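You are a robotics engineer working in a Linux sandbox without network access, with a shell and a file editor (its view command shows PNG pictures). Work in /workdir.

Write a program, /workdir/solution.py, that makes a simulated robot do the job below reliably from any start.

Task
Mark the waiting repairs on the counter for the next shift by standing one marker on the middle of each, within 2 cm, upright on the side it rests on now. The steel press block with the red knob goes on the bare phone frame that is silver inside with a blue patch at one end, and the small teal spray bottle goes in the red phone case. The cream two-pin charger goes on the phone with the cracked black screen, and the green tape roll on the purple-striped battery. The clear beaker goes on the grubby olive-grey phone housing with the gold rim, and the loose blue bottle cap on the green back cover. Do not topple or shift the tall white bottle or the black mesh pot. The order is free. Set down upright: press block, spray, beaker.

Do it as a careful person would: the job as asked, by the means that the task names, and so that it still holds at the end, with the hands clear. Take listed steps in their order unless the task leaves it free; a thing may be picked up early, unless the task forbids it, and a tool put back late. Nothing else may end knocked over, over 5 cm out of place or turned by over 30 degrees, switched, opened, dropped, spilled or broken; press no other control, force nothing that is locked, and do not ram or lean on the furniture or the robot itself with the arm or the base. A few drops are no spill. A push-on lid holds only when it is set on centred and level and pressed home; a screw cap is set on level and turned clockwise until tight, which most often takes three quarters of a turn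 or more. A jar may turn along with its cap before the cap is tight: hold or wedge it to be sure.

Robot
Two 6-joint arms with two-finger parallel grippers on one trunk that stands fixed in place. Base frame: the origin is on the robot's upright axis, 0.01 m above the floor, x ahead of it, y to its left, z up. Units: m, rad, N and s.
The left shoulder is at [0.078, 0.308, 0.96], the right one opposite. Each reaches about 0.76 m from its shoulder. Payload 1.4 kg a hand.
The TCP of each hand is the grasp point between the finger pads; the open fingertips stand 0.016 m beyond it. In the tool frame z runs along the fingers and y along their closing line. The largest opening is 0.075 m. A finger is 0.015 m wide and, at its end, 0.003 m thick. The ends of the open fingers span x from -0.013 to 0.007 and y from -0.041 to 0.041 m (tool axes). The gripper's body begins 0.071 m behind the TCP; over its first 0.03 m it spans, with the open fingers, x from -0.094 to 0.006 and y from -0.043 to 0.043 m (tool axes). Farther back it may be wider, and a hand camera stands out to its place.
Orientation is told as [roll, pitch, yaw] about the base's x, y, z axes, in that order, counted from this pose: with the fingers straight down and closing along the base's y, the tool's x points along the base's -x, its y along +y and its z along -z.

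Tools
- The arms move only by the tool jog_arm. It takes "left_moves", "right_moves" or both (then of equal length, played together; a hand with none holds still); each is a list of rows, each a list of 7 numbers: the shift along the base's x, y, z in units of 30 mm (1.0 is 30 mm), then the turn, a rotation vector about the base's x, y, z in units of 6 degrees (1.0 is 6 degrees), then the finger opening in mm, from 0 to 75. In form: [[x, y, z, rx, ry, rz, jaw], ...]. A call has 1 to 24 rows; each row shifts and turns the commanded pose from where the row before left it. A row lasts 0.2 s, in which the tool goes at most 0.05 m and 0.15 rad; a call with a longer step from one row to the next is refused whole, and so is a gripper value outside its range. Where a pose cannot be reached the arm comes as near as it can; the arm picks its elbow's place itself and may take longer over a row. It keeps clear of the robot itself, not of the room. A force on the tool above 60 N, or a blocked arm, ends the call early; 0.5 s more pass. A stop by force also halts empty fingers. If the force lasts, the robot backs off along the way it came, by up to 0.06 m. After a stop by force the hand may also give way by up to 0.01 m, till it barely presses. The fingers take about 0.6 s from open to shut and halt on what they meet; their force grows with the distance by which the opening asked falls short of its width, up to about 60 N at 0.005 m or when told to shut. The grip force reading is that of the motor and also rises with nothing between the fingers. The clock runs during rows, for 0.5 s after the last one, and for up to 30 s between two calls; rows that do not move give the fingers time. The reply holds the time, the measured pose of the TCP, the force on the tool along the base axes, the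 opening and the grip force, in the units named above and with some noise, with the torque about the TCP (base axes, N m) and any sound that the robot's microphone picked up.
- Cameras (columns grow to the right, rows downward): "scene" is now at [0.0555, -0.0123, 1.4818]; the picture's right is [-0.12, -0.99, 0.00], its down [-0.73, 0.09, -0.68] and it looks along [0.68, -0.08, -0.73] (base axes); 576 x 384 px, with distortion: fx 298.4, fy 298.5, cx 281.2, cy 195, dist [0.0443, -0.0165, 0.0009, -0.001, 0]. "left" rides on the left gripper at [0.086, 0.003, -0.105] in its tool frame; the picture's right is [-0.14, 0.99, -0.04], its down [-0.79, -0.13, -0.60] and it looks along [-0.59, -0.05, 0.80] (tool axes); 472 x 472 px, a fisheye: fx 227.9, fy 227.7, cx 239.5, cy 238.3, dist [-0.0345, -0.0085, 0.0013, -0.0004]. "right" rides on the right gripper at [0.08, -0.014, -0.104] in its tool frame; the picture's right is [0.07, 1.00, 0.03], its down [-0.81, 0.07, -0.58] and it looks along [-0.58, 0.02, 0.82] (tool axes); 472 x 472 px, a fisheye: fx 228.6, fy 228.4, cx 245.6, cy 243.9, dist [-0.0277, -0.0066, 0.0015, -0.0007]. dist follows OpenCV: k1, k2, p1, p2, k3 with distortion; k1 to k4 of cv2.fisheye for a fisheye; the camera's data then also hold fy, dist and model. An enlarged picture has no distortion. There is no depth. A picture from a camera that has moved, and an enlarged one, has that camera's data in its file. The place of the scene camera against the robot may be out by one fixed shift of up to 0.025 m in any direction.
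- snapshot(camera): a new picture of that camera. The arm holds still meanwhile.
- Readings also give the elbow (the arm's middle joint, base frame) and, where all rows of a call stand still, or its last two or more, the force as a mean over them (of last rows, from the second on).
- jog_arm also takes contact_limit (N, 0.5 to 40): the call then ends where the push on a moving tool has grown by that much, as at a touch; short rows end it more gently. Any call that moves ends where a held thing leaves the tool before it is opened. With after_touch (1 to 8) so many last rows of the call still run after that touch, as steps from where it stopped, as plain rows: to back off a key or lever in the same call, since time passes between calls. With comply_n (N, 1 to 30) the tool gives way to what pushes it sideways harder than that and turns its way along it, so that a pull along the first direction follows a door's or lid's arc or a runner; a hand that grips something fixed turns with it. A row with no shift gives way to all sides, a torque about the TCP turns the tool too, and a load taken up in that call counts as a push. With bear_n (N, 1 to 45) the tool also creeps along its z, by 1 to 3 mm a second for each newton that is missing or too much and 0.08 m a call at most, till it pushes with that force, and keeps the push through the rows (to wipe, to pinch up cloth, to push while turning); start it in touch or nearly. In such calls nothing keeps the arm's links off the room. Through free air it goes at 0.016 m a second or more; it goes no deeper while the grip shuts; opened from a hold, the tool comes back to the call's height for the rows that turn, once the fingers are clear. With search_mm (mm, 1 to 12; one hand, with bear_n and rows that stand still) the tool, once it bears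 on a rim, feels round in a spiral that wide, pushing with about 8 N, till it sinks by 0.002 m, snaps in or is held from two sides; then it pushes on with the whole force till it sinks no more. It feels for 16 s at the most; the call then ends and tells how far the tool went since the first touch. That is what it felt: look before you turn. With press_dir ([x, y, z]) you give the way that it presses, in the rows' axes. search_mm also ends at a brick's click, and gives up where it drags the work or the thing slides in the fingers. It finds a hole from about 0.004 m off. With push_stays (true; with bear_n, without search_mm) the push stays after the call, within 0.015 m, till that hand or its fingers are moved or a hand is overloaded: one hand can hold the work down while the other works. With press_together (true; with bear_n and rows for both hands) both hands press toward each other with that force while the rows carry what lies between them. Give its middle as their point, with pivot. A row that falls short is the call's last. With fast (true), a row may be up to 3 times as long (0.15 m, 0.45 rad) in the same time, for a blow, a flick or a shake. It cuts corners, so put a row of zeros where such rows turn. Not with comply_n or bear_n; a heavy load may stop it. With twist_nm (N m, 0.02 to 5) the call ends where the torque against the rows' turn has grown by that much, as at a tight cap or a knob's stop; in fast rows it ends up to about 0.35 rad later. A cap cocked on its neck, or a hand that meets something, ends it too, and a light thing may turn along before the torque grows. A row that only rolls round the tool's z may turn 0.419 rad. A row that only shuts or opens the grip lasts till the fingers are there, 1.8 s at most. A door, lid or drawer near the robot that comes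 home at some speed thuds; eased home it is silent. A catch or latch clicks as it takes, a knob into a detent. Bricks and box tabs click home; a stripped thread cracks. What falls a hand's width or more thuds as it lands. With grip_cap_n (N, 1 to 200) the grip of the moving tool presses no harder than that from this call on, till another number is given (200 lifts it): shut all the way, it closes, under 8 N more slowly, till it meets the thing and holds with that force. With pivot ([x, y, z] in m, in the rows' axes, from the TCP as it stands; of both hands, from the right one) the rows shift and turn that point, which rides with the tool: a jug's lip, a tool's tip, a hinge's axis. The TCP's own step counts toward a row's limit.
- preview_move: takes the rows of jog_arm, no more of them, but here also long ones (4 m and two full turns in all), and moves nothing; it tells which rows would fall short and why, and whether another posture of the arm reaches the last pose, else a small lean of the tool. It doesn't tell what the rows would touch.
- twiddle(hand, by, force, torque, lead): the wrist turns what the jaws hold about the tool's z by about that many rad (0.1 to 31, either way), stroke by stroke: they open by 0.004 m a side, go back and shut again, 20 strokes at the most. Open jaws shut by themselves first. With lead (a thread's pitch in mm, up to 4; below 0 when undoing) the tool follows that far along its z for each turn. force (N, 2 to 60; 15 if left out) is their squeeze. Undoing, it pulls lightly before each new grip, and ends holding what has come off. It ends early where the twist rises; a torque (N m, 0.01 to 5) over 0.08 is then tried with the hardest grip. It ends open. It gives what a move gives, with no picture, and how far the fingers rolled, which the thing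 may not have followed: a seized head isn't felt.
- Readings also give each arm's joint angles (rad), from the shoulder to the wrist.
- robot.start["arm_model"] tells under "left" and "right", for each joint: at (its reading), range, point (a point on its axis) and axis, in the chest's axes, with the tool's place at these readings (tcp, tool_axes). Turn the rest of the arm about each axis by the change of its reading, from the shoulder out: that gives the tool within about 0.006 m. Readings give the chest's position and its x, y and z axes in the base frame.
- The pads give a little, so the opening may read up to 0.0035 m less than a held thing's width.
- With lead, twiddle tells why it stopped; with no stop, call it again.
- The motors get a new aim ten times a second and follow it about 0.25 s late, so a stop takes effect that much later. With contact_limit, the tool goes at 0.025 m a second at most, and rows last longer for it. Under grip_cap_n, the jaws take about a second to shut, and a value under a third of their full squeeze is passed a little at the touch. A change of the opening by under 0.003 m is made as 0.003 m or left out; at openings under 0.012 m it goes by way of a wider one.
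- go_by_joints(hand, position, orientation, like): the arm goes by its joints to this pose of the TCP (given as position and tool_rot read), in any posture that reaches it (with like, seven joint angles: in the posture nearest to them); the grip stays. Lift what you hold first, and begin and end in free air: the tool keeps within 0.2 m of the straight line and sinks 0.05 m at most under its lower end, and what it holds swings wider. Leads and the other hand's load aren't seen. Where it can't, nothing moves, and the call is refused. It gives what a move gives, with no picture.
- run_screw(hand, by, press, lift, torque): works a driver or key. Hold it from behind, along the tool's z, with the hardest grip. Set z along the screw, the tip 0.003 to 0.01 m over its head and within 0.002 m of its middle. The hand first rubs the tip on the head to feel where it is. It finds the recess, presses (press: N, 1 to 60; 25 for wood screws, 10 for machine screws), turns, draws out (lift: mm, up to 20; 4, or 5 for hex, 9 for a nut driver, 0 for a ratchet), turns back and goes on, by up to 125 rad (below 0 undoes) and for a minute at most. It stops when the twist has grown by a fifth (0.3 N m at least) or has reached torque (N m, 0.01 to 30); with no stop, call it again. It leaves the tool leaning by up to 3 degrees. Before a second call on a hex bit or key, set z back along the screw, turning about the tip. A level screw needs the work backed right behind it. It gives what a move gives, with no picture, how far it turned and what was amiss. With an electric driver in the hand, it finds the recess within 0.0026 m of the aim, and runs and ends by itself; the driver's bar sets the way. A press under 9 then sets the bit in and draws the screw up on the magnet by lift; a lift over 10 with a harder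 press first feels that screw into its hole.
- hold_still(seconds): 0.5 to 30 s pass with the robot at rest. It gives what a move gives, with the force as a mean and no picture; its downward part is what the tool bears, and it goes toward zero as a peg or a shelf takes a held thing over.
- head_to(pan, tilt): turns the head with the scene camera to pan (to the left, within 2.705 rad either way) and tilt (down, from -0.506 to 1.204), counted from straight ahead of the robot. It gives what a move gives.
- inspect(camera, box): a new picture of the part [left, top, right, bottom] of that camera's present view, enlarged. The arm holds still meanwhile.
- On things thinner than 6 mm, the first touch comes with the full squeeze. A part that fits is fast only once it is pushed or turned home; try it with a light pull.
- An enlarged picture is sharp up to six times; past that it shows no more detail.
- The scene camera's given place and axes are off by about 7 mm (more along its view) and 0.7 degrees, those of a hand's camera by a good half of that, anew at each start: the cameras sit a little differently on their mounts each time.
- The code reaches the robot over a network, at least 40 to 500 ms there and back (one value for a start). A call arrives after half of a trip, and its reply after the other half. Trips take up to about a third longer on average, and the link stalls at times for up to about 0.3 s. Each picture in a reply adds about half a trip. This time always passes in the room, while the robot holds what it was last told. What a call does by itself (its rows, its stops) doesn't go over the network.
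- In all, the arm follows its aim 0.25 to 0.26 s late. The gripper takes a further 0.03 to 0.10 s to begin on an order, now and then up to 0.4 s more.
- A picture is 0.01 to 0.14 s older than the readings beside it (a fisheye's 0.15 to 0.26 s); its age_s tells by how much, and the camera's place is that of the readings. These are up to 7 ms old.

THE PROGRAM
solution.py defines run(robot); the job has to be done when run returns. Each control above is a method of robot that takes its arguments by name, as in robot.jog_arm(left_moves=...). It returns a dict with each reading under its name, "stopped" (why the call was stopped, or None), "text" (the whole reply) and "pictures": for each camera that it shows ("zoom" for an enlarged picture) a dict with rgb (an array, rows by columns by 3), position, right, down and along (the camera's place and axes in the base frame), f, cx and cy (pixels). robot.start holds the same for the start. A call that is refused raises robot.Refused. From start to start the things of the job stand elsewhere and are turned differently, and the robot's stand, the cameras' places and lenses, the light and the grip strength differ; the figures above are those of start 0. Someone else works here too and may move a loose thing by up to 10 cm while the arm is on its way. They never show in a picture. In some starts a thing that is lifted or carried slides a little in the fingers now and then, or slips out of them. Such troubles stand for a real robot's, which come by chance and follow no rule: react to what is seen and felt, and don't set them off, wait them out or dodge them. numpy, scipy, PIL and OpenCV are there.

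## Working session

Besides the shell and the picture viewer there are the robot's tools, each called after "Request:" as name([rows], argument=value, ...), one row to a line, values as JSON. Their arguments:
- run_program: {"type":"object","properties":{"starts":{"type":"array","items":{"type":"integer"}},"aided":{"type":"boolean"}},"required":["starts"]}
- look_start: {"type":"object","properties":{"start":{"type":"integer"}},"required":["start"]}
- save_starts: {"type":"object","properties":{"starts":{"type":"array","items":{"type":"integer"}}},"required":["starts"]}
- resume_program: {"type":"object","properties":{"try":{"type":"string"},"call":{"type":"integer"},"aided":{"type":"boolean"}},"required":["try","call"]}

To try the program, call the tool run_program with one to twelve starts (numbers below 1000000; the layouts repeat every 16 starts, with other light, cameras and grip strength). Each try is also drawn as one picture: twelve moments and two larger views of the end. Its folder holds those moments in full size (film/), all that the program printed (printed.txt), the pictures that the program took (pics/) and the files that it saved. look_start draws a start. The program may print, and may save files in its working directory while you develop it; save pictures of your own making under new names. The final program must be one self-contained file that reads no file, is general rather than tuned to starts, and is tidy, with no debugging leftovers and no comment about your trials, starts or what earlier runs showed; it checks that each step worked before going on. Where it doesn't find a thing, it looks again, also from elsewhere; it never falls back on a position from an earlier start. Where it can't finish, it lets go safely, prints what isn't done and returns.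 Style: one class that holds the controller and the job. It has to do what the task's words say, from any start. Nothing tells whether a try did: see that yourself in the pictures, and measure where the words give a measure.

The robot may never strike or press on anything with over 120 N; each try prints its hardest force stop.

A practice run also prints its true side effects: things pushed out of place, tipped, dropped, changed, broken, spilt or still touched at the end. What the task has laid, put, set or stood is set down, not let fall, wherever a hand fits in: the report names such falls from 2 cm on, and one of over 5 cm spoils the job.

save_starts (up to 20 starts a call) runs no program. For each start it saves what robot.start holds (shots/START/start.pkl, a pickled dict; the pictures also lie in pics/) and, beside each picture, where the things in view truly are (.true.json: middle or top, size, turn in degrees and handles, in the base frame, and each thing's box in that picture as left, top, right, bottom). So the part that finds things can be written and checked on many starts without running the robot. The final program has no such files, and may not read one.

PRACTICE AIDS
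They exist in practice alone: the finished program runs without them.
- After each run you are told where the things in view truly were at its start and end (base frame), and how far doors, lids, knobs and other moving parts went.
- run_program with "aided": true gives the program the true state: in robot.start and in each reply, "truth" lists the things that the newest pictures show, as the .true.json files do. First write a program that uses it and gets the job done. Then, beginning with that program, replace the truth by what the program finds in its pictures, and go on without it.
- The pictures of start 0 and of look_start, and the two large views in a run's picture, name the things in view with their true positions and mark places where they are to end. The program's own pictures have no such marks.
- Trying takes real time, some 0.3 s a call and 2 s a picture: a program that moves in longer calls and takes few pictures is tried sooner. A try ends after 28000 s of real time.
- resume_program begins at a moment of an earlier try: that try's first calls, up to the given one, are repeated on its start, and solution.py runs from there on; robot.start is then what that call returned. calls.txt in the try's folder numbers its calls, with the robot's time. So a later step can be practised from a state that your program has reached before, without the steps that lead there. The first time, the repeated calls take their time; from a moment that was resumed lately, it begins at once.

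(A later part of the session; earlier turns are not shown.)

Request:
run_program(starts=[0,1,2,3,4,5,6,7,8,9,10,11], aided=true)

```text
start 0: the program ran to its end; ended at 39 s after 36 calls; force stops 0; side effects: none; picture: runs/005_start0/film.png
truly, at the start (base frame, m): display press block middle [0.553, 0.067, 0.815], turned -86.0 degrees; blue phone frame middle [0.637, 0.111, 0.794], turned -3.0 degrees; water bottle cap middle [0.474, -0.28, 0.798], turned -132.0 degrees; phone back cover middle [0.47, -0.368, 0.793], turned -95.0 degrees; insulating tape middle [0.607, -0.419, 0.8], turned 8.0 degrees; purple-striped phone battery middle [0.652, -0.242, 0.793], turned -10.0 degrees; phone charger middle [0.389, -0.275, 0.802], turned -91.0 degrees; cracked phone middle [0.489, -0.055, 0.795], turned -80.0 degrees; screen cleaner spray middle [0.446, 0.016, 0.852], turned 116.0 degrees; phone case middle [0.63, -0.079, 0.795], turned 1.0 degrees; lab beaker middle [0.473, 0.09, 0.838], turned -23.0 degrees; old phone housing middle [0.462, 0.248, 0.794], turned -17.0 degrees; distilled water bottle middle [0.803, -0.157, 0.878], turned -151.0 degrees; pen pot middle [0.574, 0.345, 0.842], turned 15.0 degrees; phone back cover middle [0.494, -0.183, 0.805], turned 82.0 degrees; flat display box middle [0.498, -0.179, 0.796], turned -97.0 degrees
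truly, at the end (base frame, m): display press block middle [0.553, 0.067, 0.815], turned -86.0 degrees; blue phone frame middle [0.637, 0.111, 0.794], turned -3.0 degrees; water bottle cap middle [0.474, -0.28, 0.798], turned -132.0 degrees; phone back cover middle [0.47, -0.368, 0.793], turned -95.0 degrees; insulating tape middle [0.607, -0.419, 0.8], turned 8.0 degrees; purple-striped phone battery middle [0.652, -0.242, 0.793], turned -10.0 degrees; phone charger middle [0.389, -0.275, 0.802], turned -91.0 degrees; cracked phone middle [0.489, -0.055, 0.795], turned -80.0 degrees; screen cleaner spray middle [0.446, 0.016, 0.852], turned 116.0 degrees; phone case middle [0.63, -0.079, 0.795], turned 1.0 degrees; lab beaker middle [0.473, 0.09, 0.838], turned -23.0 degrees; old phone housing middle [0.462, 0.248, 0.794], turned -17.0 degrees; distilled water bottle middle [0.803, -0.157, 0.878], turned -151.0 degrees; pen pot middle [0.574, 0.345, 0.842], turned 15.0 degrees; spray button middle [0.446, 0.016, 0.925], slid to -0.0 (shut 0.0, open 0.005); red glue tube middle [0.475, 0.031, 0.708], turned 92.0 degrees
truly, parts that move: drawer lock turns from 0 (shut) to 90 (open) degrees: -0 at the start, -0 to -0 on the way, -0 at the end; spray button slides from 0 (shut) to 5 (open) mm: -0 at the start, -0 to -0 on the way, -0 at the end
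ref [0.47 0.09 0.99]

start 1: the program ran to its end; ended at 24 s after 36 calls; force stops 0; side effects: none; picture: runs/005_start1/film.png
truly, at the start (base frame, m): display press block middle [0.616, 0.128, 0.825], turned -103.0 degrees; blue phone frame middle [0.709, 0.13, 0.803], turned 8.0 degrees; water bottle cap middle [0.587, -0.264, 0.808], turned -64.0 degrees; phone back cover middle [0.604, -0.365, 0.803], turned -82.0 degrees; insulating tape middle [0.737, -0.383, 0.809], turned 74.0 degrees; purple-striped phone battery middle [0.761, -0.215, 0.802], turned 0.0 degrees; phone charger middle [0.533, -0.27, 0.812], turned -91.0 degrees; cracked phone middle [0.579, -0.066, 0.804], turned -91.0 degrees; screen cleaner spray middle [0.567, 0.021, 0.861], turned 31.0 degrees; phone case middle [0.722, -0.06, 0.805], turned 5.0 degrees; lab beaker middle [0.523, 0.172, 0.847], turned -115.0 degrees; old phone housing middle [0.541, 0.315, 0.803], turned -96.0 degrees; distilled water bottle middle [0.897, -0.107, 0.887], turned -47.0 degrees; pen pot middle [0.782, 0.349, 0.85], turned 153.0 degrees; square brass spacer middle [0.163, 0.587, 0.802], turned -7.0 degrees; display flex cable middle [0.234, 0.638, 0.8], turned -87.0 degrees
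truly, at the end (base frame, m): display press block middle [0.616, 0.128, 0.825], turned -103.0 degrees; blue phone frame middle [0.709, 0.13, 0.803], turned 8.0 degrees; water bottle cap middle [0.587, -0.264, 0.808], turned -64.0 degrees; phone back cover middle [0.604, -0.365, 0.803], turned -82.0 degrees; insulating tape middle [0.737, -0.383, 0.809], turned 74.0 degrees; purple-striped phone battery middle [0.761, -0.215, 0.802], turned 0.0 degrees; phone charger middle [0.533, -0.27, 0.812], turned -91.0 degrees; cracked phone middle [0.579, -0.066, 0.804], turned -91.0 degrees; screen cleaner spray middle [0.567, 0.021, 0.861], turned 31.0 degrees; phone case middle [0.722, -0.06, 0.805], turned 5.0 degrees; lab beaker middle [0.523, 0.172, 0.847], turned -115.0 degrees; old phone housing middle [0.541, 0.315, 0.803], turned -96.0 degrees; distilled water bottle middle [0.897, -0.107, 0.887], turned -47.0 degrees; pen pot middle [0.782, 0.349, 0.85], turned 153.0 degrees; spray button middle [0.567, 0.021, 0.935], slid to -0.0 (shut 0.0, open 0.005); cream-backed phone display middle [0.551, 0.14, 0.71], turned -63.0 degrees
truly, parts that move: spray button slides from 0 (shut) to 5 (open) mm: -0 at the start, -0 to -0 on the way, -0 at the end
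ref [ 0.74 -0.38  1.  ]
ref [0.52 0.17 1.  ]

start 2: the program ran to its end; ended at 28 s after 36 calls; force stops 0; side effects: none; picture: runs/005_start2/film.png
truly, at the start (base frame, m): display press block middle [0.552, 0.171, 0.83], turned -166.0 degrees; blue phone frame middle [0.661, 0.164, 0.809], turned -5.0 degrees; water bottle cap middle [0.502, -0.212, 0.813], turned -97.0 degrees; phone back cover middle [0.497, -0.298, 0.808], turned -87.0 degrees; insulating tape middle [0.641, -0.271, 0.815], turned -112.0 degrees; purple-striped phone battery middle [0.674, -0.167, 0.808], turned -2.0 degrees; phone charger middle [0.434, -0.201, 0.817], turned -110.0 degrees; cracked phone middle [0.506, 0.001, 0.81], turned -97.0 degrees; screen cleaner spray middle [0.474, 0.11, 0.867], turned 6.0 degrees; phone case middle [0.644, -0.014, 0.81], turned -2.0 degrees; lab beaker middle [0.44, 0.188, 0.853], turned 9.0 degrees; old phone housing middle [0.505, 0.368, 0.809], turned -152.0 degrees; distilled water bottle middle [0.836, -0.057, 0.893], turned -111.0 degrees; pen pot middle [0.637, 0.304, 0.857], turned -54.0 degrees; phone back cover middle [0.507, -0.114, 0.82], turned 85.0 degrees; flat display box middle [0.511, -0.11, 0.811], turned -94.0 degrees
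truly, at the end (base frame, m): display press block middle [0.552, 0.171, 0.83], turned -166.0 degrees; blue phone frame middle [0.661, 0.164, 0.809], turned -5.0 degrees; water bottle cap middle [0.502, -0.212, 0.813], turned -97.0 degrees; phone back cover middle [0.497, -0.298, 0.808], turned -87.0 degrees; insulating tape middle [0.641, -0.271, 0.815], turned -112.0 degrees; purple-striped phone battery middle [0.674, -0.167, 0.808], turned -2.0 degrees; phone charger middle [0.434, -0.201, 0.817], turned -110.0 degrees; cracked phone middle [0.506, 0.001, 0.81], turned -97.0 degrees; screen cleaner spray middle [0.474, 0.11, 0.867], turned 6.0 degrees; phone case middle [0.644, -0.014, 0.81], turned -2.0 degrees; lab beaker middle [0.44, 0.188, 0.853], turned 9.0 degrees; old phone housing middle [0.505, 0.368, 0.809], turned -152.0 degrees; distilled water bottle middle [0.836, -0.057, 0.893], turned -111.0 degrees; pen pot middle [0.637, 0.304, 0.857], turned -54.0 degrees; spray button middle [0.474, 0.11, 0.94], slid to -0.0 (shut 0.0, open 0.005); cream-backed phone display middle [0.491, 0.205, 0.716], turned -68.0 degrees
truly, parts that move: spray button slides from 0 (shut) to 5 (open) mm: -0 at the start, -0 to -0 on the way, -0 at the end; charger power button slides from 0 (shut) to 3 (open) mm: -0 at the start, -0 to -0 on the way, -0 at the end

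start 3: the program ran to its end; ended at 33 s after 36 calls; force stops 0; side effects: none; picture: runs/005_start3/film.png
truly, at the start (base frame, m): display press block middle [0.556, 0.13, 0.835], turned 160.0 degrees; blue phone frame middle [0.672, 0.13, 0.814], turned -7.0 degrees; water bottle cap middle [0.486, -0.243, 0.818], turned -149.0 degrees; phone back cover middle [0.472, -0.328, 0.813], turned -98.0 degrees; insulating tape middle [0.613, -0.323, 0.819], turned 114.0 degrees; purple-striped phone battery middle [0.65, -0.207, 0.812], turned 160.0 degrees; phone charger middle [0.386, -0.268, 0.822], turned -83.0 degrees; cracked phone middle [0.503, -0.028, 0.814], turned -103.0 degrees; screen cleaner spray middle [0.458, 0.065, 0.871], turned -55.0 degrees; phone case middle [0.647, -0.055, 0.815], turned -6.0 degrees; lab beaker middle [0.462, 0.159, 0.857], turned -87.0 degrees; old phone housing middle [0.533, 0.308, 0.813], turned 100.0 degrees; distilled water bottle middle [0.86, -0.142, 0.897], turned -90.0 degrees; pen pot middle [0.788, 0.321, 0.859], turned 116.0 degrees; phone back cover middle [0.504, -0.145, 0.824], turned 81.0 degrees; flat display box middle [0.508, -0.141, 0.815], turned -98.0 degrees
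truly, at the end (base frame, m): display press block middle [0.556, 0.13, 0.835], turned 160.0 degrees; blue phone frame middle [0.672, 0.13, 0.814], turned -7.0 degrees; water bottle cap middle [0.486, -0.243, 0.818], turned -149.0 degrees; phone back cover middle [0.472, -0.328, 0.813], turned -98.0 degrees; insulating tape middle [0.613, -0.323, 0.819], turned 114.0 degrees; purple-striped phone battery middle [0.65, -0.207, 0.812], turned 160.0 degrees; phone charger middle [0.386, -0.268, 0.822], turned -83.0 degrees; cracked phone middle [0.503, -0.028, 0.814], turned -103.0 degrees; screen cleaner spray middle [0.458, 0.065, 0.871], turned -55.0 degrees; phone case middle [0.647, -0.055, 0.815], turned -6.0 degrees; lab beaker middle [0.462, 0.159, 0.857], turned -87.0 degrees; old phone housing middle [0.533, 0.308, 0.813], turned 100.0 degrees; distilled water bottle middle [0.86, -0.142, 0.897], turned -90.0 degrees; pen pot middle [0.788, 0.321, 0.859], turned 116.0 degrees; spray button middle [0.458, 0.065, 0.945], slid to -0.0 (shut 0.0, open 0.005); cream-backed phone display middle [0.512, 0.174, 0.72], turned -72.0 degrees
truly, parts that move: charger power button slides from 0 (shut) to 3 (open) mm: -0 at the start, -0 to -0 on the way, -0 at the end; drawer lock turns from 0 (shut) to 90 (open) degrees: -0 at the start, -0 to -0 on the way, -0 at the end; spray button slides from 0 (shut) to 5 (open) mm: -0 at the start, -0 to -0 on the way, -0 at the end

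start 4: the program ran to its end; ended at 28 s after 36 calls; force stops 0; side effects: none; picture: runs/005_start4/film.png
truly, at the start (base frame, m): display press block middle [0.573, 0.249, 0.825], turned -67.0 degrees; blue phone frame middle [0.707, 0.247, 0.803], turned 3.0 degrees; water bottle cap middle [0.578, -0.16, 0.808], turned -49.0 degrees; phone back cover middle [0.595, -0.26, 0.803], turned -91.0 degrees; insulating tape middle [0.744, -0.22, 0.809], turned 28.0 degrees; purple-striped phone battery middle [0.738, -0.097, 0.802], turned 6.0 degrees; phone charger middle [0.516, -0.165, 0.812], turned -79.0 degrees; cracked phone middle [0.562, 0.053, 0.804], turned -76.0 degrees; screen cleaner spray middle [0.492, 0.114, 0.861], turned -9.0 degrees; phone case middle [0.708, 0.044, 0.805], turned 5.0 degrees; lab beaker middle [0.493, 0.208, 0.847], turned 86.0 degrees; old phone housing middle [0.489, 0.382, 0.803], turned 43.0 degrees; distilled water bottle middle [0.942, 0.006, 0.887], turned -138.0 degrees; pen pot middle [0.753, 0.481, 0.85], turned -67.0 degrees; square brass spacer middle [0.131, 0.68, 0.802], turned -5.0 degrees; spray button middle [0.492, 0.114, 0.935], slid to -0.0 (shut 0.0, open 0.005)
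truly, at the end (base frame, m): display press block middle [0.573, 0.249, 0.825], turned -67.0 degrees; blue phone frame middle [0.707, 0.247, 0.803], turned 3.0 degrees; water bottle cap middle [0.578, -0.16, 0.808], turned -49.0 degrees; phone back cover middle [0.595, -0.26, 0.803], turned -91.0 degrees; insulating tape middle [0.744, -0.22, 0.809], turned 28.0 degrees; purple-striped phone battery middle [0.738, -0.097, 0.802], turned 6.0 degrees; phone charger middle [0.516, -0.165, 0.812], turned -79.0 degrees; cracked phone middle [0.562, 0.053, 0.804], turned -76.0 degrees; screen cleaner spray middle [0.492, 0.114, 0.861], turned -9.0 degrees; phone case middle [0.708, 0.044, 0.805], turned 5.0 degrees; lab beaker middle [0.493, 0.208, 0.847], turned 86.0 degrees; old phone housing middle [0.489, 0.382, 0.803], turned 43.0 degrees; distilled water bottle middle [0.942, 0.006, 0.887], turned -138.0 degrees; pen pot middle [0.753, 0.481, 0.85], turned -67.0 degrees; spray button middle [0.492, 0.114, 0.935], slid to -0.0 (shut 0.0, open 0.005); red glue tube middle [0.53, 0.137, 0.717], turned 101.0 degrees
truly, parts that move: spray button slides from 0 (shut) to 5 (open) mm: -0 at the start, -0 to -0 on the way, -0 at the end
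ref [ 0.74 -0.22  1.  ]

start 5: the program ran to its end; ended at 28 s after 34 calls; force stops 0; side effects: none; picture: runs/005_start5/film.png
truly, at the start (base frame, m): display press block middle [0.616, 0.144, 0.827], turned 101.0 degrees; blue phone frame middle [0.746, 0.185, 0.806], turned -10.0 degrees; water bottle cap middle [0.532, -0.206, 0.81], turned -65.0 degrees; phone back cover middle [0.534, -0.29, 0.805], turned -77.0 degrees; insulating tape middle [0.693, -0.314, 0.812], turned -89.0 degrees; purple-striped phone battery middle [0.715, -0.19, 0.805], turned 86.0 degrees; phone charger middle [0.451, -0.238, 0.814], turned -112.0 degrees; cracked phone middle [0.559, -0.004, 0.806], turned -100.0 degrees; screen cleaner spray middle [0.518, 0.099, 0.864], turned 142.0 degrees; phone case middle [0.701, -0.033, 0.807], turned 2.0 degrees; lab beaker middle [0.53, 0.171, 0.85], turned -175.0 degrees; old phone housing middle [0.59, 0.328, 0.806], turned -4.0 degrees; distilled water bottle middle [0.851, -0.085, 0.89], turned -169.0 degrees; pen pot middle [0.809, 0.428, 0.85], turned -64.0 degrees; square brass spacer middle [0.264, 0.709, 0.805], turned -16.0 degrees; spray button middle [0.518, 0.099, 0.937], slid to -0.0 (shut 0.0, open 0.005)
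truly, at the end (base frame, m): display press block middle [0.616, 0.144, 0.827], turned 101.0 degrees; blue phone frame middle [0.746, 0.185, 0.806], turned -10.0 degrees; water bottle cap middle [0.532, -0.206, 0.81], turned -65.0 degrees; phone back cover middle [0.534, -0.29, 0.805], turned -77.0 degrees; insulating tape middle [0.693, -0.314, 0.812], turned -89.0 degrees; purple-striped phone battery middle [0.715, -0.19, 0.805], turned 86.0 degrees; phone charger middle [0.451, -0.238, 0.814], turned -112.0 degrees; cracked phone middle [0.559, -0.004, 0.806], turned -100.0 degrees; screen cleaner spray middle [0.518, 0.099, 0.864], turned 142.0 degrees; phone case middle [0.701, -0.033, 0.807], turned 2.0 degrees; lab beaker middle [0.53, 0.171, 0.85], turned -175.0 degrees; old phone housing middle [0.59, 0.328, 0.806], turned -4.0 degrees; distilled water bottle middle [0.851, -0.085, 0.89], turned -169.0 degrees; pen pot middle [0.809, 0.428, 0.85], turned -64.0 degrees; drawer key middle [0.485, -0.507, 0.803], turned -75.0 degrees; charging board middle [0.25, 0.737, 0.803], turned -36.0 degrees
truly, parts that move: spray button slides from 0 (shut) to 5 (open) mm: -0 at the start, -0 to -0 on the way, -0 at the end; charger power button slides from 0 (shut) to 3 (open) mm: -0 at the start, -0 to -0 on the way, -0 at the end; drawer lock turns from 0 (shut) to 90 (open) degrees: -0 at the start, -0 to -0 on the way, -0 at the end
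ref [0.53 0.17 1.  ]
ref [0.53 0.17 0.96]

start 6: the program ran to its end; ended at 42 s after 36 calls; force stops 0; side effects: none; picture: runs/005_start6/film.png
truly, at the start (base frame, m): display press block middle [0.564, 0.169, 0.827], turned 135.0 degrees; blue phone frame middle [0.657, 0.159, 0.806], turned 13.0 degrees; water bottle cap middle [0.498, -0.209, 0.81], turned -64.0 degrees; phone back cover middle [0.512, -0.308, 0.805], turned -90.0 degrees; insulating tape middle [0.653, -0.341, 0.812], turned 153.0 degrees; purple-striped phone battery middle [0.676, -0.172, 0.805], turned 1.0 degrees; phone charger middle [0.439, -0.212, 0.814], turned -79.0 degrees; cracked phone middle [0.519, -0.016, 0.806], turned -95.0 degrees; screen cleaner spray middle [0.492, 0.07, 0.864], turned -88.0 degrees; phone case middle [0.656, -0.027, 0.807], turned -2.0 degrees; lab beaker middle [0.466, 0.156, 0.85], turned -90.0 degrees; old phone housing middle [0.555, 0.382, 0.806], turned -107.0 degrees; distilled water bottle middle [0.853, -0.072, 0.89], turned -96.0 degrees; pen pot middle [0.782, 0.425, 0.85], turned -15.0 degrees; phone back cover middle [0.518, -0.124, 0.817], turned 84.0 degrees; flat display box middle [0.522, -0.12, 0.808], turned -95.0 degrees
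truly, at the end (base frame, m): display press block middle [0.564, 0.169, 0.827], turned 135.0 degrees; blue phone frame middle [0.657, 0.159, 0.806], turned 13.0 degrees; water bottle cap middle [0.498, -0.209, 0.81], turned -64.0 degrees; phone back cover middle [0.512, -0.308, 0.805], turned -90.0 degrees; insulating tape middle [0.653, -0.341, 0.812], turned 153.0 degrees; purple-striped phone battery middle [0.676, -0.172, 0.805], turned 1.0 degrees; phone charger middle [0.439, -0.212, 0.814], turned -79.0 degrees; cracked phone middle [0.519, -0.016, 0.806], turned -95.0 degrees; screen cleaner spray middle [0.492, 0.07, 0.864], turned -88.0 degrees; phone case middle [0.656, -0.027, 0.807], turned -2.0 degrees; lab beaker middle [0.466, 0.156, 0.85], turned -90.0 degrees; old phone housing middle [0.555, 0.382, 0.806], turned -107.0 degrees; distilled water bottle middle [0.853, -0.072, 0.89], turned -96.0 degrees; pen pot middle [0.782, 0.425, 0.85], turned -15.0 degrees; spray button middle [0.492, 0.07, 0.937], slid to -0.0 (shut 0.0, open 0.005); red glue tube middle [0.494, 0.089, 0.719], turned 93.0 degrees
truly, parts that move: drawer lock turns from 0 (shut) to 90 (open) degrees: -0 at the start, -0 to -0 on the way, -0 at the end; spray button slides from 0 (shut) to 5 (open) mm: -0 at the start, -0 to -0 on the way, -0 at the end

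start 7: the program ran to its end; ended at 35 s after 36 calls; force stops 0; side effects: none; picture: runs/005_start7/film.png
truly, at the start (base frame, m): display press block middle [0.538, 0.243, 0.825], turned 66.0 degrees; blue phone frame middle [0.638, 0.267, 0.804], turned 14.0 degrees; water bottle cap middle [0.536, -0.129, 0.808], turned -62.0 degrees; phone back cover middle [0.551, -0.215, 0.803], turned -80.0 degrees; insulating tape middle [0.7, -0.248, 0.809], turned 155.0 degrees; purple-striped phone battery middle [0.7, -0.06, 0.802], turned 19.0 degrees; phone charger middle [0.463, -0.134, 0.812], turned -93.0 degrees; cracked phone middle [0.518, 0.08, 0.804], turned -92.0 degrees; screen cleaner spray middle [0.479, 0.16, 0.861], turned -118.0 degrees; phone case middle [0.662, 0.082, 0.805], turned 5.0 degrees; lab beaker middle [0.435, 0.225, 0.847], turned 27.0 degrees; old phone housing middle [0.462, 0.465, 0.803], turned -36.0 degrees; distilled water bottle middle [0.805, 0.047, 0.887], turned -2.0 degrees; pen pot middle [0.699, 0.5, 0.848], turned -78.0 degrees; spray button middle [0.479, 0.16, 0.935], slid to -0.0 (shut 0.0, open 0.005); phone back cover middle [0.539, -0.034, 0.814], turned 92.0 degrees
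truly, at the end (base frame, m): display press block middle [0.538, 0.243, 0.825], turned 66.0 degrees; blue phone frame middle [0.638, 0.267, 0.804], turned 14.0 degrees; water bottle cap middle [0.536, -0.129, 0.808], turned -62.0 degrees; phone back cover middle [0.551, -0.215, 0.803], turned -80.0 degrees; insulating tape middle [0.7, -0.248, 0.809], turned 155.0 degrees; purple-striped phone battery middle [0.7, -0.06, 0.802], turned 19.0 degrees; phone charger middle [0.493, -0.13, 0.812], turned -94.0 degrees; cracked phone middle [0.518, 0.08, 0.804], turned -92.0 degrees; screen cleaner spray middle [0.479, 0.16, 0.861], turned -118.0 degrees; phone case middle [0.662, 0.082, 0.805], turned 5.0 degrees; lab beaker middle [0.435, 0.225, 0.847], turned 27.0 degrees; old phone housing middle [0.462, 0.465, 0.803], turned -36.0 degrees; distilled water bottle middle [0.805, 0.047, 0.887], turned -2.0 degrees; pen pot middle [0.699, 0.5, 0.848], turned -78.0 degrees; spray button middle [0.479, 0.16, 0.935], slid to -0.0 (shut 0.0, open 0.005); red glue tube middle [0.482, 0.172, 0.717], turned 102.0 degrees
truly, parts that move: spray button slides from 0 (shut) to 5 (open) mm: -0 at the start, -0 to -0 on the way, -0 at the end; drawer lock turns from 0 (shut) to 90 (open) degrees: -0 at the start, -0 to -0 on the way, -0 at the end

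start 8: the program ran to its end; ended at 35 s after 36 calls; force stops 0; side effects: none; picture: runs/005_start8/film.png
truly, at the start (base frame, m): display press block middle [0.529, 0.171, 0.823], turned -162.0 degrees; blue phone frame middle [0.629, 0.173, 0.802], turned 12.0 degrees; water bottle cap middle [0.507, -0.21, 0.806], turned -92.0 degrees; phone back cover middle [0.519, -0.296, 0.801], turned -95.0 degrees; insulating tape middle [0.668, -0.295, 0.807], turned 88.0 degrees; purple-striped phone battery middle [0.661, -0.161, 0.8], turned -171.0 degrees; phone charger middle [0.408, -0.226, 0.81], turned -95.0 degrees; cracked phone middle [0.496, -0.004, 0.802], turned -84.0 degrees; screen cleaner spray middle [0.478, 0.068, 0.859], turned 116.0 degrees; phone case middle [0.641, -0.009, 0.803], turned 12.0 degrees; lab beaker middle [0.417, 0.16, 0.845], turned 7.0 degrees; old phone housing middle [0.427, 0.347, 0.801], turned -180.0 degrees; distilled water bottle middle [0.816, -0.033, 0.885], turned -84.0 degrees; pen pot middle [0.673, 0.406, 0.846], turned 9.0 degrees; camera module middle [0.468, -0.142, 0.813], turned -15.0 degrees; spray button middle [0.478, 0.068, 0.933], slid to -0.0 (shut 0.0, open 0.005)
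truly, at the end (base frame, m): display press block middle [0.529, 0.171, 0.823], turned -162.0 degrees; blue phone frame middle [0.629, 0.173, 0.802], turned 12.0 degrees; water bottle cap middle [0.507, -0.21, 0.806], turned -92.0 degrees; phone back cover middle [0.519, -0.296, 0.801], turned -95.0 degrees; insulating tape middle [0.668, -0.295, 0.807], turned 88.0 degrees; purple-striped phone battery middle [0.661, -0.161, 0.8], turned -171.0 degrees; phone charger middle [0.408, -0.226, 0.81], turned -95.0 degrees; cracked phone middle [0.496, -0.004, 0.802], turned -84.0 degrees; screen cleaner spray middle [0.478, 0.068, 0.859], turned 116.0 degrees; phone case middle [0.641, -0.009, 0.803], turned 12.0 degrees; lab beaker middle [0.444, 0.217, 0.845], turned 8.0 degrees; old phone housing middle [0.427, 0.347, 0.801], turned -180.0 degrees; distilled water bottle middle [0.816, -0.033, 0.885], turned -84.0 degrees; pen pot middle [0.673, 0.406, 0.846], turned 9.0 degrees; spray button middle [0.478, 0.068, 0.933], slid to -0.0 (shut 0.0, open 0.005); cream-backed phone display middle [0.46, 0.194, 0.708], turned -61.0 degrees
truly, parts that move: spray button slides from 0 (shut) to 5 (open) mm: -0 at the start, -0 to -0 on the way, -0 at the end; charger power button slides from 0 (shut) to 3 (open) mm: -0 at the start, -0 to -0 on the way, -0 at the end; drawer lock turns from 0 (shut) to 90 (open) degrees: -0 at the start, -0 to -0 on the way, -0 at the end

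start 9: the program ran to its end; ended at 28 s after 36 calls; force stops 0; side effects: none; picture: runs/005_start9/film.png
truly, at the start (base frame, m): display press block middle [0.548, 0.124, 0.832], turned 96.0 degrees; blue phone frame middle [0.646, 0.147, 0.811], turned 169.0 degrees; water bottle cap middle [0.523, -0.268, 0.815], turned -50.0 degrees; phone back cover middle [0.532, -0.353, 0.81], turned -92.0 degrees; insulating tape middle [0.672, -0.34, 0.817], turned 164.0 degrees; purple-striped phone battery middle [0.679, -0.225, 0.809], turned 84.0 degrees; phone charger middle [0.436, -0.268, 0.819], turned -86.0 degrees; cracked phone middle [0.519, -0.058, 0.811], turned -95.0 degrees; screen cleaner spray middle [0.476, 0.05, 0.869], turned 17.0 degrees; phone case middle [0.66, -0.067, 0.812], turned 0.0 degrees; lab beaker middle [0.464, 0.14, 0.855], turned -73.0 degrees; old phone housing middle [0.475, 0.29, 0.811], turned 178.0 degrees; distilled water bottle middle [0.839, -0.11, 0.895], turned -130.0 degrees; pen pot middle [0.74, 0.352, 0.853], turned 28.0 degrees; camera module middle [0.478, -0.189, 0.822], turned -20.0 degrees; spray button middle [0.476, 0.05, 0.942], slid to -0.0 (shut 0.0, open 0.005)
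truly, at the end (base frame, m): display press block middle [0.548, 0.124, 0.832], turned 96.0 degrees; blue phone frame middle [0.646, 0.147, 0.811], turned 169.0 degrees; water bottle cap middle [0.523, -0.268, 0.815], turned -50.0 degrees; phone back cover middle [0.532, -0.353, 0.81], turned -92.0 degrees; insulating tape middle [0.672, -0.34, 0.817], turned 164.0 degrees; purple-striped phone battery middle [0.679, -0.225, 0.809], turned 84.0 degrees; phone charger middle [0.436, -0.268, 0.819], turned -86.0 degrees; cracked phone middle [0.519, -0.058, 0.811], turned -95.0 degrees; screen cleaner spray middle [0.476, 0.05, 0.869], turned 17.0 degrees; phone case middle [0.66, -0.067, 0.812], turned 0.0 degrees; lab beaker middle [0.464, 0.14, 0.855], turned -73.0 degrees; old phone housing middle [0.475, 0.29, 0.811], turned 178.0 degrees; distilled water bottle middle [0.839, -0.11, 0.895], turned -130.0 degrees; pen pot middle [0.74, 0.352, 0.853], turned 28.0 degrees; spray button middle [0.476, 0.05, 0.942], slid to -0.0 (shut 0.0, open 0.005); cream-backed phone display middle [0.5, 0.146, 0.717], turned -66.0 degrees
truly, parts that move: spray button slides from 0 (shut) to 5 (open) mm: -0 at the start, -0 to -0 on the way, -0 at the end; charger power button slides from 0 (shut) to 3 (open) mm: -0 at the start, -0 to -0 on the way, -0 at the end; drawer lock turns from 0 (shut) to 90 (open) degrees: -0 at the start, -0 to -0 on the way, -0 at the end

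start 10: the program ran to its end; ended at 27 s after 36 calls; force stops 0; side effects: none; picture: runs/005_start10/film.png
truly, at the start (base frame, m): display press block middle [0.54, 0.224, 0.825], turned -111.0 degrees; blue phone frame middle [0.631, 0.214, 0.803], turned 7.0 degrees; water bottle cap middle [0.514, -0.173, 0.808], turned -72.0 degrees; phone back cover middle [0.525, -0.259, 0.803], turned -83.0 degrees; insulating tape middle [0.663, -0.29, 0.809], turned -80.0 degrees; purple-striped phone battery middle [0.676, -0.12, 0.802], turned 5.0 degrees; phone charger middle [0.443, -0.179, 0.812], turned -85.0 degrees; cracked phone middle [0.503, 0.035, 0.804], turned -90.0 degrees; screen cleaner spray middle [0.438, 0.135, 0.861], turned 30.0 degrees; phone case middle [0.644, 0.031, 0.805], turned 3.0 degrees; lab beaker middle [0.428, 0.272, 0.847], turned -160.0 degrees; old phone housing middle [0.439, 0.42, 0.803], turned -73.0 degrees; distilled water bottle middle [0.811, -0.005, 0.887], turned -61.0 degrees; pen pot middle [0.612, 0.365, 0.85], turned -177.0 degrees; spray button middle [0.438, 0.135, 0.935], slid to -0.0 (shut 0.0, open 0.005); phone back cover middle [0.516, -0.08, 0.814], turned 90.0 degrees
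truly, at the end (base frame, m): display press block middle [0.54, 0.224, 0.825], turned -111.0 degrees; blue phone frame middle [0.631, 0.214, 0.803], turned 7.0 degrees; water bottle cap middle [0.514, -0.173, 0.808], turned -72.0 degrees; phone back cover middle [0.525, -0.259, 0.803], turned -83.0 degrees; insulating tape middle [0.663, -0.29, 0.809], turned -80.0 degrees; purple-striped phone battery middle [0.676, -0.12, 0.802], turned 5.0 degrees; phone charger middle [0.443, -0.179, 0.812], turned -85.0 degrees; cracked phone middle [0.503, 0.035, 0.804], turned -90.0 degrees; screen cleaner spray middle [0.438, 0.135, 0.861], turned 30.0 degrees; phone case middle [0.644, 0.031, 0.805], turned 3.0 degrees; lab beaker middle [0.428, 0.272, 0.847], turned -160.0 degrees; old phone housing middle [0.439, 0.42, 0.803], turned -73.0 degrees; distilled water bottle middle [0.811, -0.005, 0.887], turned -61.0 degrees; pen pot middle [0.612, 0.365, 0.85], turned -177.0 degrees; spray button middle [0.438, 0.135, 0.935], slid to -0.0 (shut 0.0, open 0.005); cream-backed phone display middle [0.474, 0.236, 0.71], turned -64.0 degrees
truly, parts that move: spray button slides from 0 (shut) to 5 (open) mm: -0 at the start, -0 to -0 on the way, -0 at the end

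start 11: the program ran to its end; ended at 29 s after 36 calls; force stops 0; side effects: none; picture: runs/005_start11/film.png
truly, at the start (base frame, m): display press block middle [0.561, 0.087, 0.824], turned -10.0 degrees; blue phone frame middle [0.657, 0.115, 0.803], turned 2.0 degrees; water bottle cap middle [0.524, -0.268, 0.807], turned -35.0 degrees; phone back cover middle [0.526, -0.365, 0.802], turned -76.0 degrees; insulating tape middle [0.657, -0.374, 0.809], turned 159.0 degrees; purple-striped phone battery middle [0.689, -0.225, 0.802], turned 16.0 degrees; phone charger middle [0.466, -0.272, 0.811], turned -85.0 degrees; cracked phone middle [0.517, -0.057, 0.804], turned -92.0 degrees; screen cleaner spray middle [0.478, 0.027, 0.861], turned 29.0 degrees; phone case middle [0.662, -0.08, 0.804], turned 9.0 degrees; lab beaker middle [0.458, 0.111, 0.847], turned -66.0 degrees; old phone housing middle [0.56, 0.261, 0.803], turned 84.0 degrees; distilled water bottle middle [0.85, -0.12, 0.887], turned 55.0 degrees; pen pot middle [0.586, 0.369, 0.846], turned -123.0 degrees; spray button middle [0.478, 0.027, 0.934], slid to -0.0 (shut 0.0, open 0.005); square brass spacer middle [0.139, 0.606, 0.802], turned -10.0 degrees
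truly, at the end (base frame, m): display press block middle [0.561, 0.087, 0.824], turned -10.0 degrees; blue phone frame middle [0.657, 0.115, 0.803], turned 2.0 degrees; water bottle cap middle [0.524, -0.268, 0.807], turned -35.0 degrees; phone back cover middle [0.526, -0.365, 0.802], turned -76.0 degrees; insulating tape middle [0.657, -0.374, 0.809], turned 159.0 degrees; purple-striped phone battery middle [0.689, -0.225, 0.802], turned 16.0 degrees; phone charger middle [0.466, -0.272, 0.811], turned -85.0 degrees; cracked phone middle [0.517, -0.057, 0.804], turned -92.0 degrees; screen cleaner spray middle [0.478, 0.027, 0.861], turned 29.0 degrees; phone case middle [0.662, -0.08, 0.804], turned 9.0 degrees; lab beaker middle [0.458, 0.111, 0.847], turned -66.0 degrees; old phone housing middle [0.56, 0.261, 0.803], turned 84.0 degrees; distilled water bottle middle [0.85, -0.12, 0.887], turned 55.0 degrees; pen pot middle [0.586, 0.369, 0.846], turned -123.0 degrees; spray button middle [0.478, 0.027, 0.934], slid to -0.0 (shut 0.0, open 0.005); cream-backed phone display middle [0.504, 0.139, 0.71], turned -66.0 degrees
truly, parts that move: spray button slides from 0 (shut) to 5 (open) mm: -0 at the start, -0 to -0 on the way, -0 at the end
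```

```bash
cd /workdir && cat > dev/data.py <<'E'
import pickle,numpy as np,cv2,glob
NAMES={'display press block':'block','blue phone frame':'frame','water bottle cap':'cap','phone back cover':'cover','insulating tape':'tape','purple-striped phone battery':'battery','phone charger':'charger','cracked phone':'phone','screen cleaner spray':'spray','phone case':'case','lab beaker':'beaker','old phone housing':'housing','distilled water bottle':'bottle','pen pot':'pot','flat display box':'box'}
def truth(lst):
    T={}
    for t in lst:
        if t['name'] in NAMES and not (t['name']=='phone back cover' and t.get('tilt',0)>90): T[NAMES[t['name']]]=t
    return T
def load(s,run='005'):
    L=pickle.load(open(f'/workdir/runs/{run}_start{s}/log.pkl','rb'))
    return L,truth([r for n,r in L if n=='scene'][0]['truth'])
def tiles(L): return [r['pictures']['zoom'] for n,r in L if n=='tile']
def save(im,name='v'): cv2.imwrite(f'/workdir/dev/{name}.png',np.clip(im,0,255).astype(np.uint8)[...,::-1] if im.ndim==3 else np.clip(im,0,255).astype(np.uint8))
def grid(ims,n):
    ims=list(ims)
    while len(ims)%n: ims.append(np.zeros_like(ims[0]))
    return np.vstack([np.hstack(ims[i:i+n]) for i in range(0,len(ims),n)])
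E
cat > dev/o1.py <<'E'
import sys; sys.path.insert(0,'/workdir/dev')
from data import *
def ortho(ts,z,x0,x1,y0,y1,res):
    X,Y=np.meshgrid(np.arange(x1,x0,-res),np.arange(y1,y0,-res),indexing='ij')
    P=np.stack([X,Y,np.full_like(X,z)],-1);out=np.zeros(X.shape+(3,),np.uint8)
    for p in ts:
        c=(P-p['position'])@np.array([p['right'],p['down'],p['along']]).T
        u=(p['f']*c[...,0]/c[...,2]+p['cx']).astype(np.float32);v=(p['f']*c[...,1]/c[...,2]+p['cy']).astype(np.float32)
        m=(u>=0)&(u<=575)&(v>=0)&(v<=383)
        out[m]=cv2.remap(p['rgb'],u,v,cv2.INTER_CUBIC)[m]
    return out
if __name__=='__main__':
  ims=[]
  for s in (1,3,5,7,8,10):
    L,T=load(s);z=T['case']['foot_top_z'][0];ts=tiles(L);C=ts[0]['position']
    x1=T['case']['centre'][0]+0.2;y1=T['case']['centre'][1]+0.5
    o=ortho(ts,z,x1-0.5+1e-6,x1,y1-0.95+1e-6,y1,0.001)
    for n,t in T.items():
        if n in('frame','cover','battery','phone','case','housing'):
            a=np.radians(t['yaw']);R=np.array([[np.cos(a),-np.sin(a)],[np.sin(a),np.cos(a)]])
            q=np.array([[1,1],[1,-1],[-1,-1],[-1,1]])*np.array(t['size'][:2])/2@R.T+t['centre'][:2]
            q=C[:2]+(q-C[:2])*(C[2]-z)/(C[2]-t['foot_top_z'][1])
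            for x,y in q: cv2.circle(o,(int(round((y1-y)*1e3)),int(round((x1-x)*1e3))),2,(0,255,255),-1)
    ims.append(o)
  save(grid(ims,2))
E
python3 dev/o1.py
```

```text
(no output)
```

View /workdir/dev/v.png

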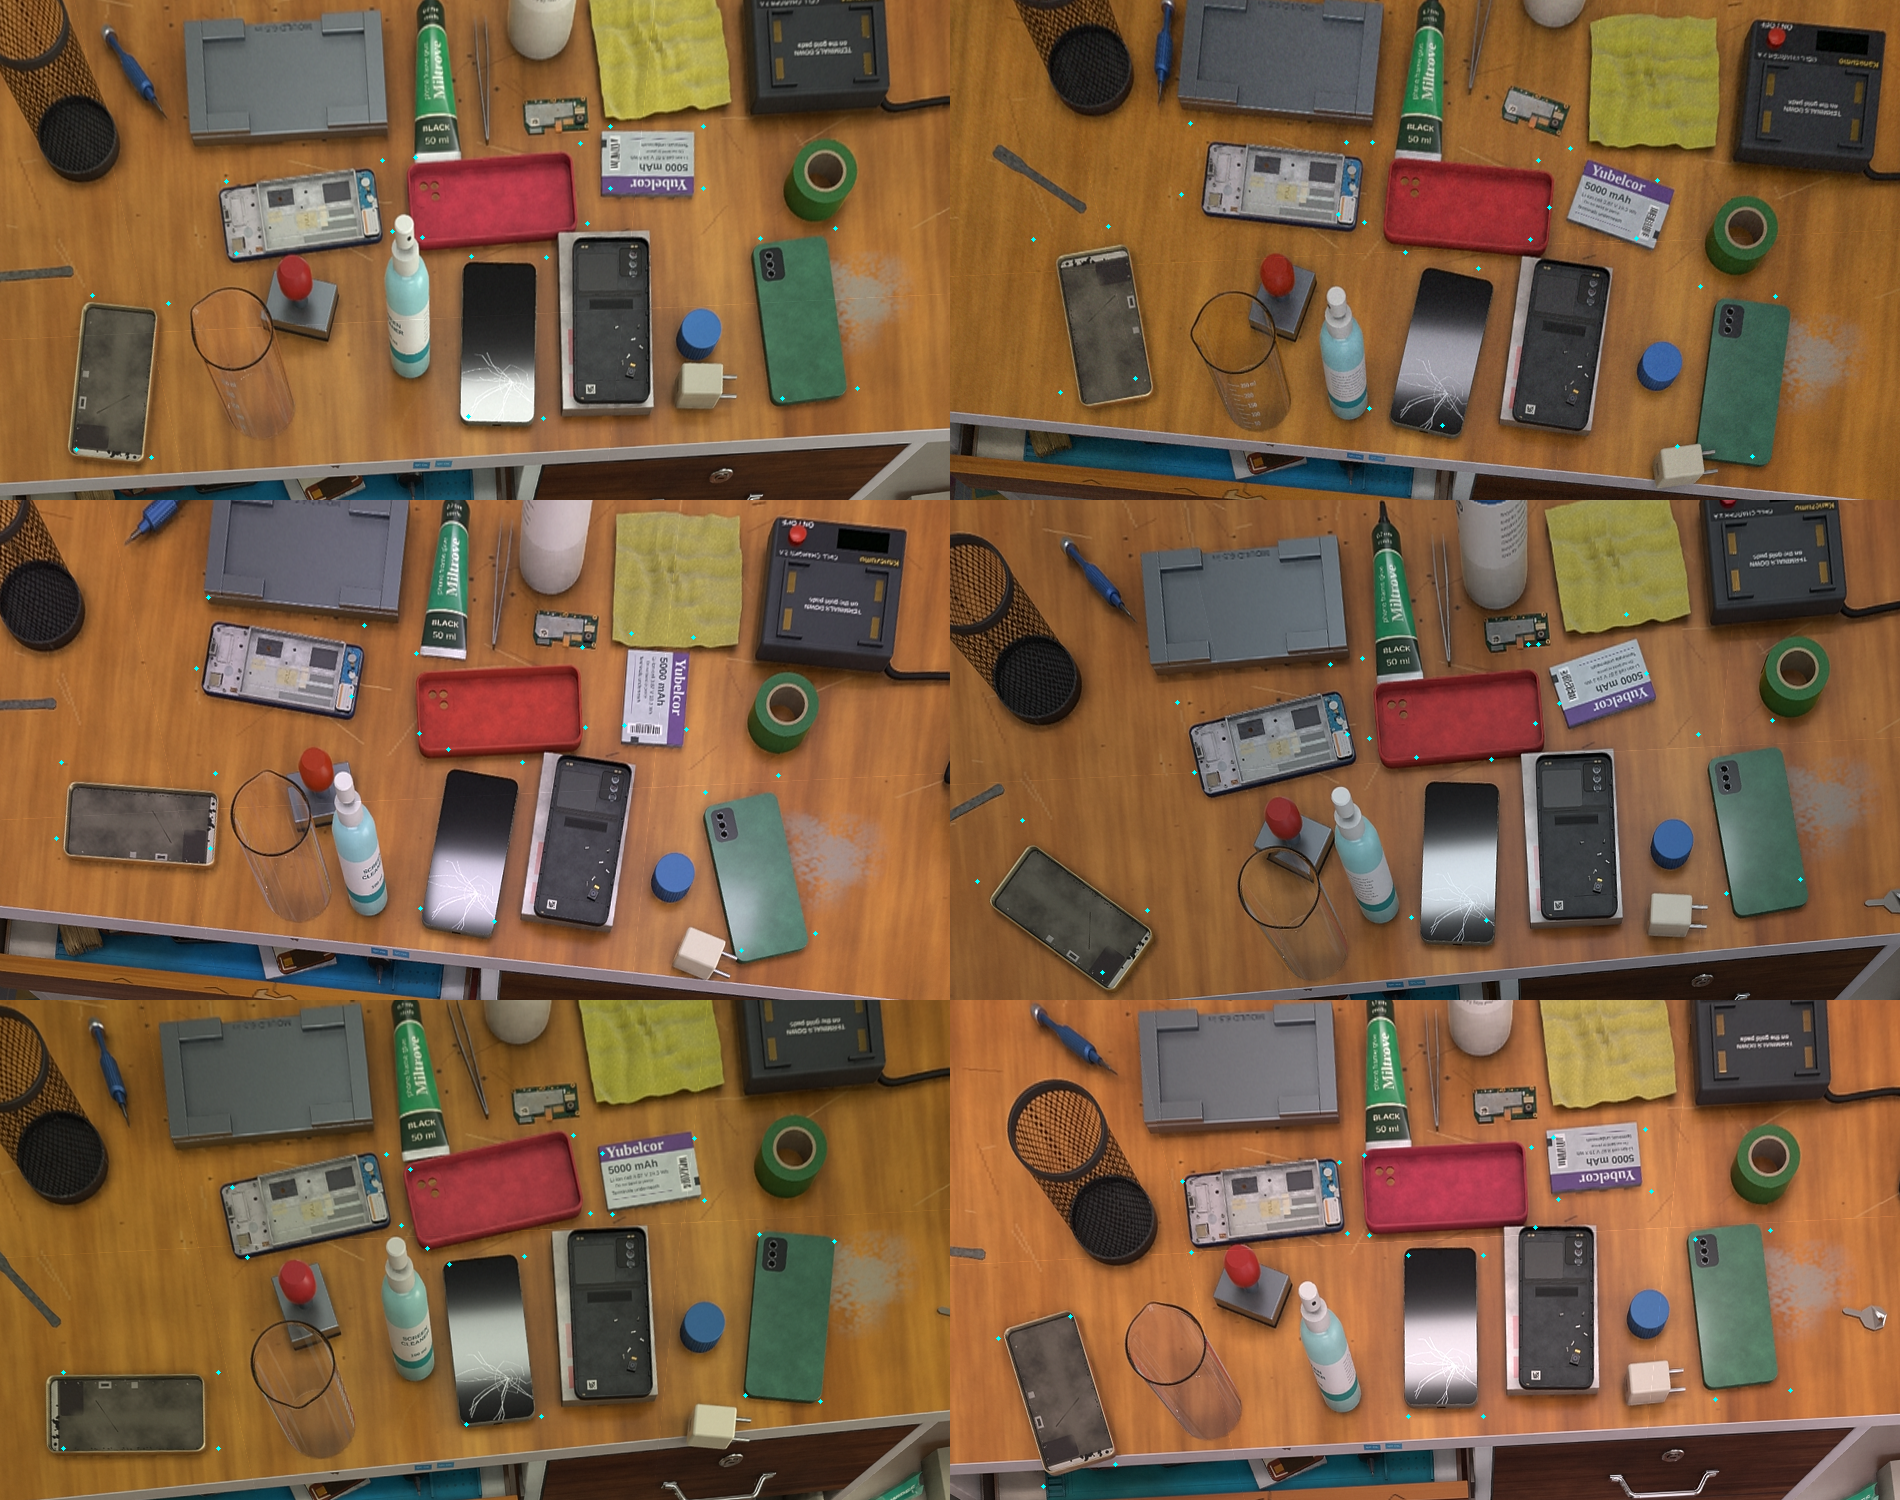

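```bash
cd /workdir && cat > dev/o2.py <<'E'
import sys; sys.path.insert(0,'/workdir/dev')
from data import *
ims=[]
for s in (1,4,8):
    L,T=load(s)
    ims+=[list(r['pictures'].values())[0]['rgb'][::-1,::-1][100:] for n,r in L if n=='hover']
save(grid(ims,4))
E
python3 dev/o2.py
```

```text
(no output)
```

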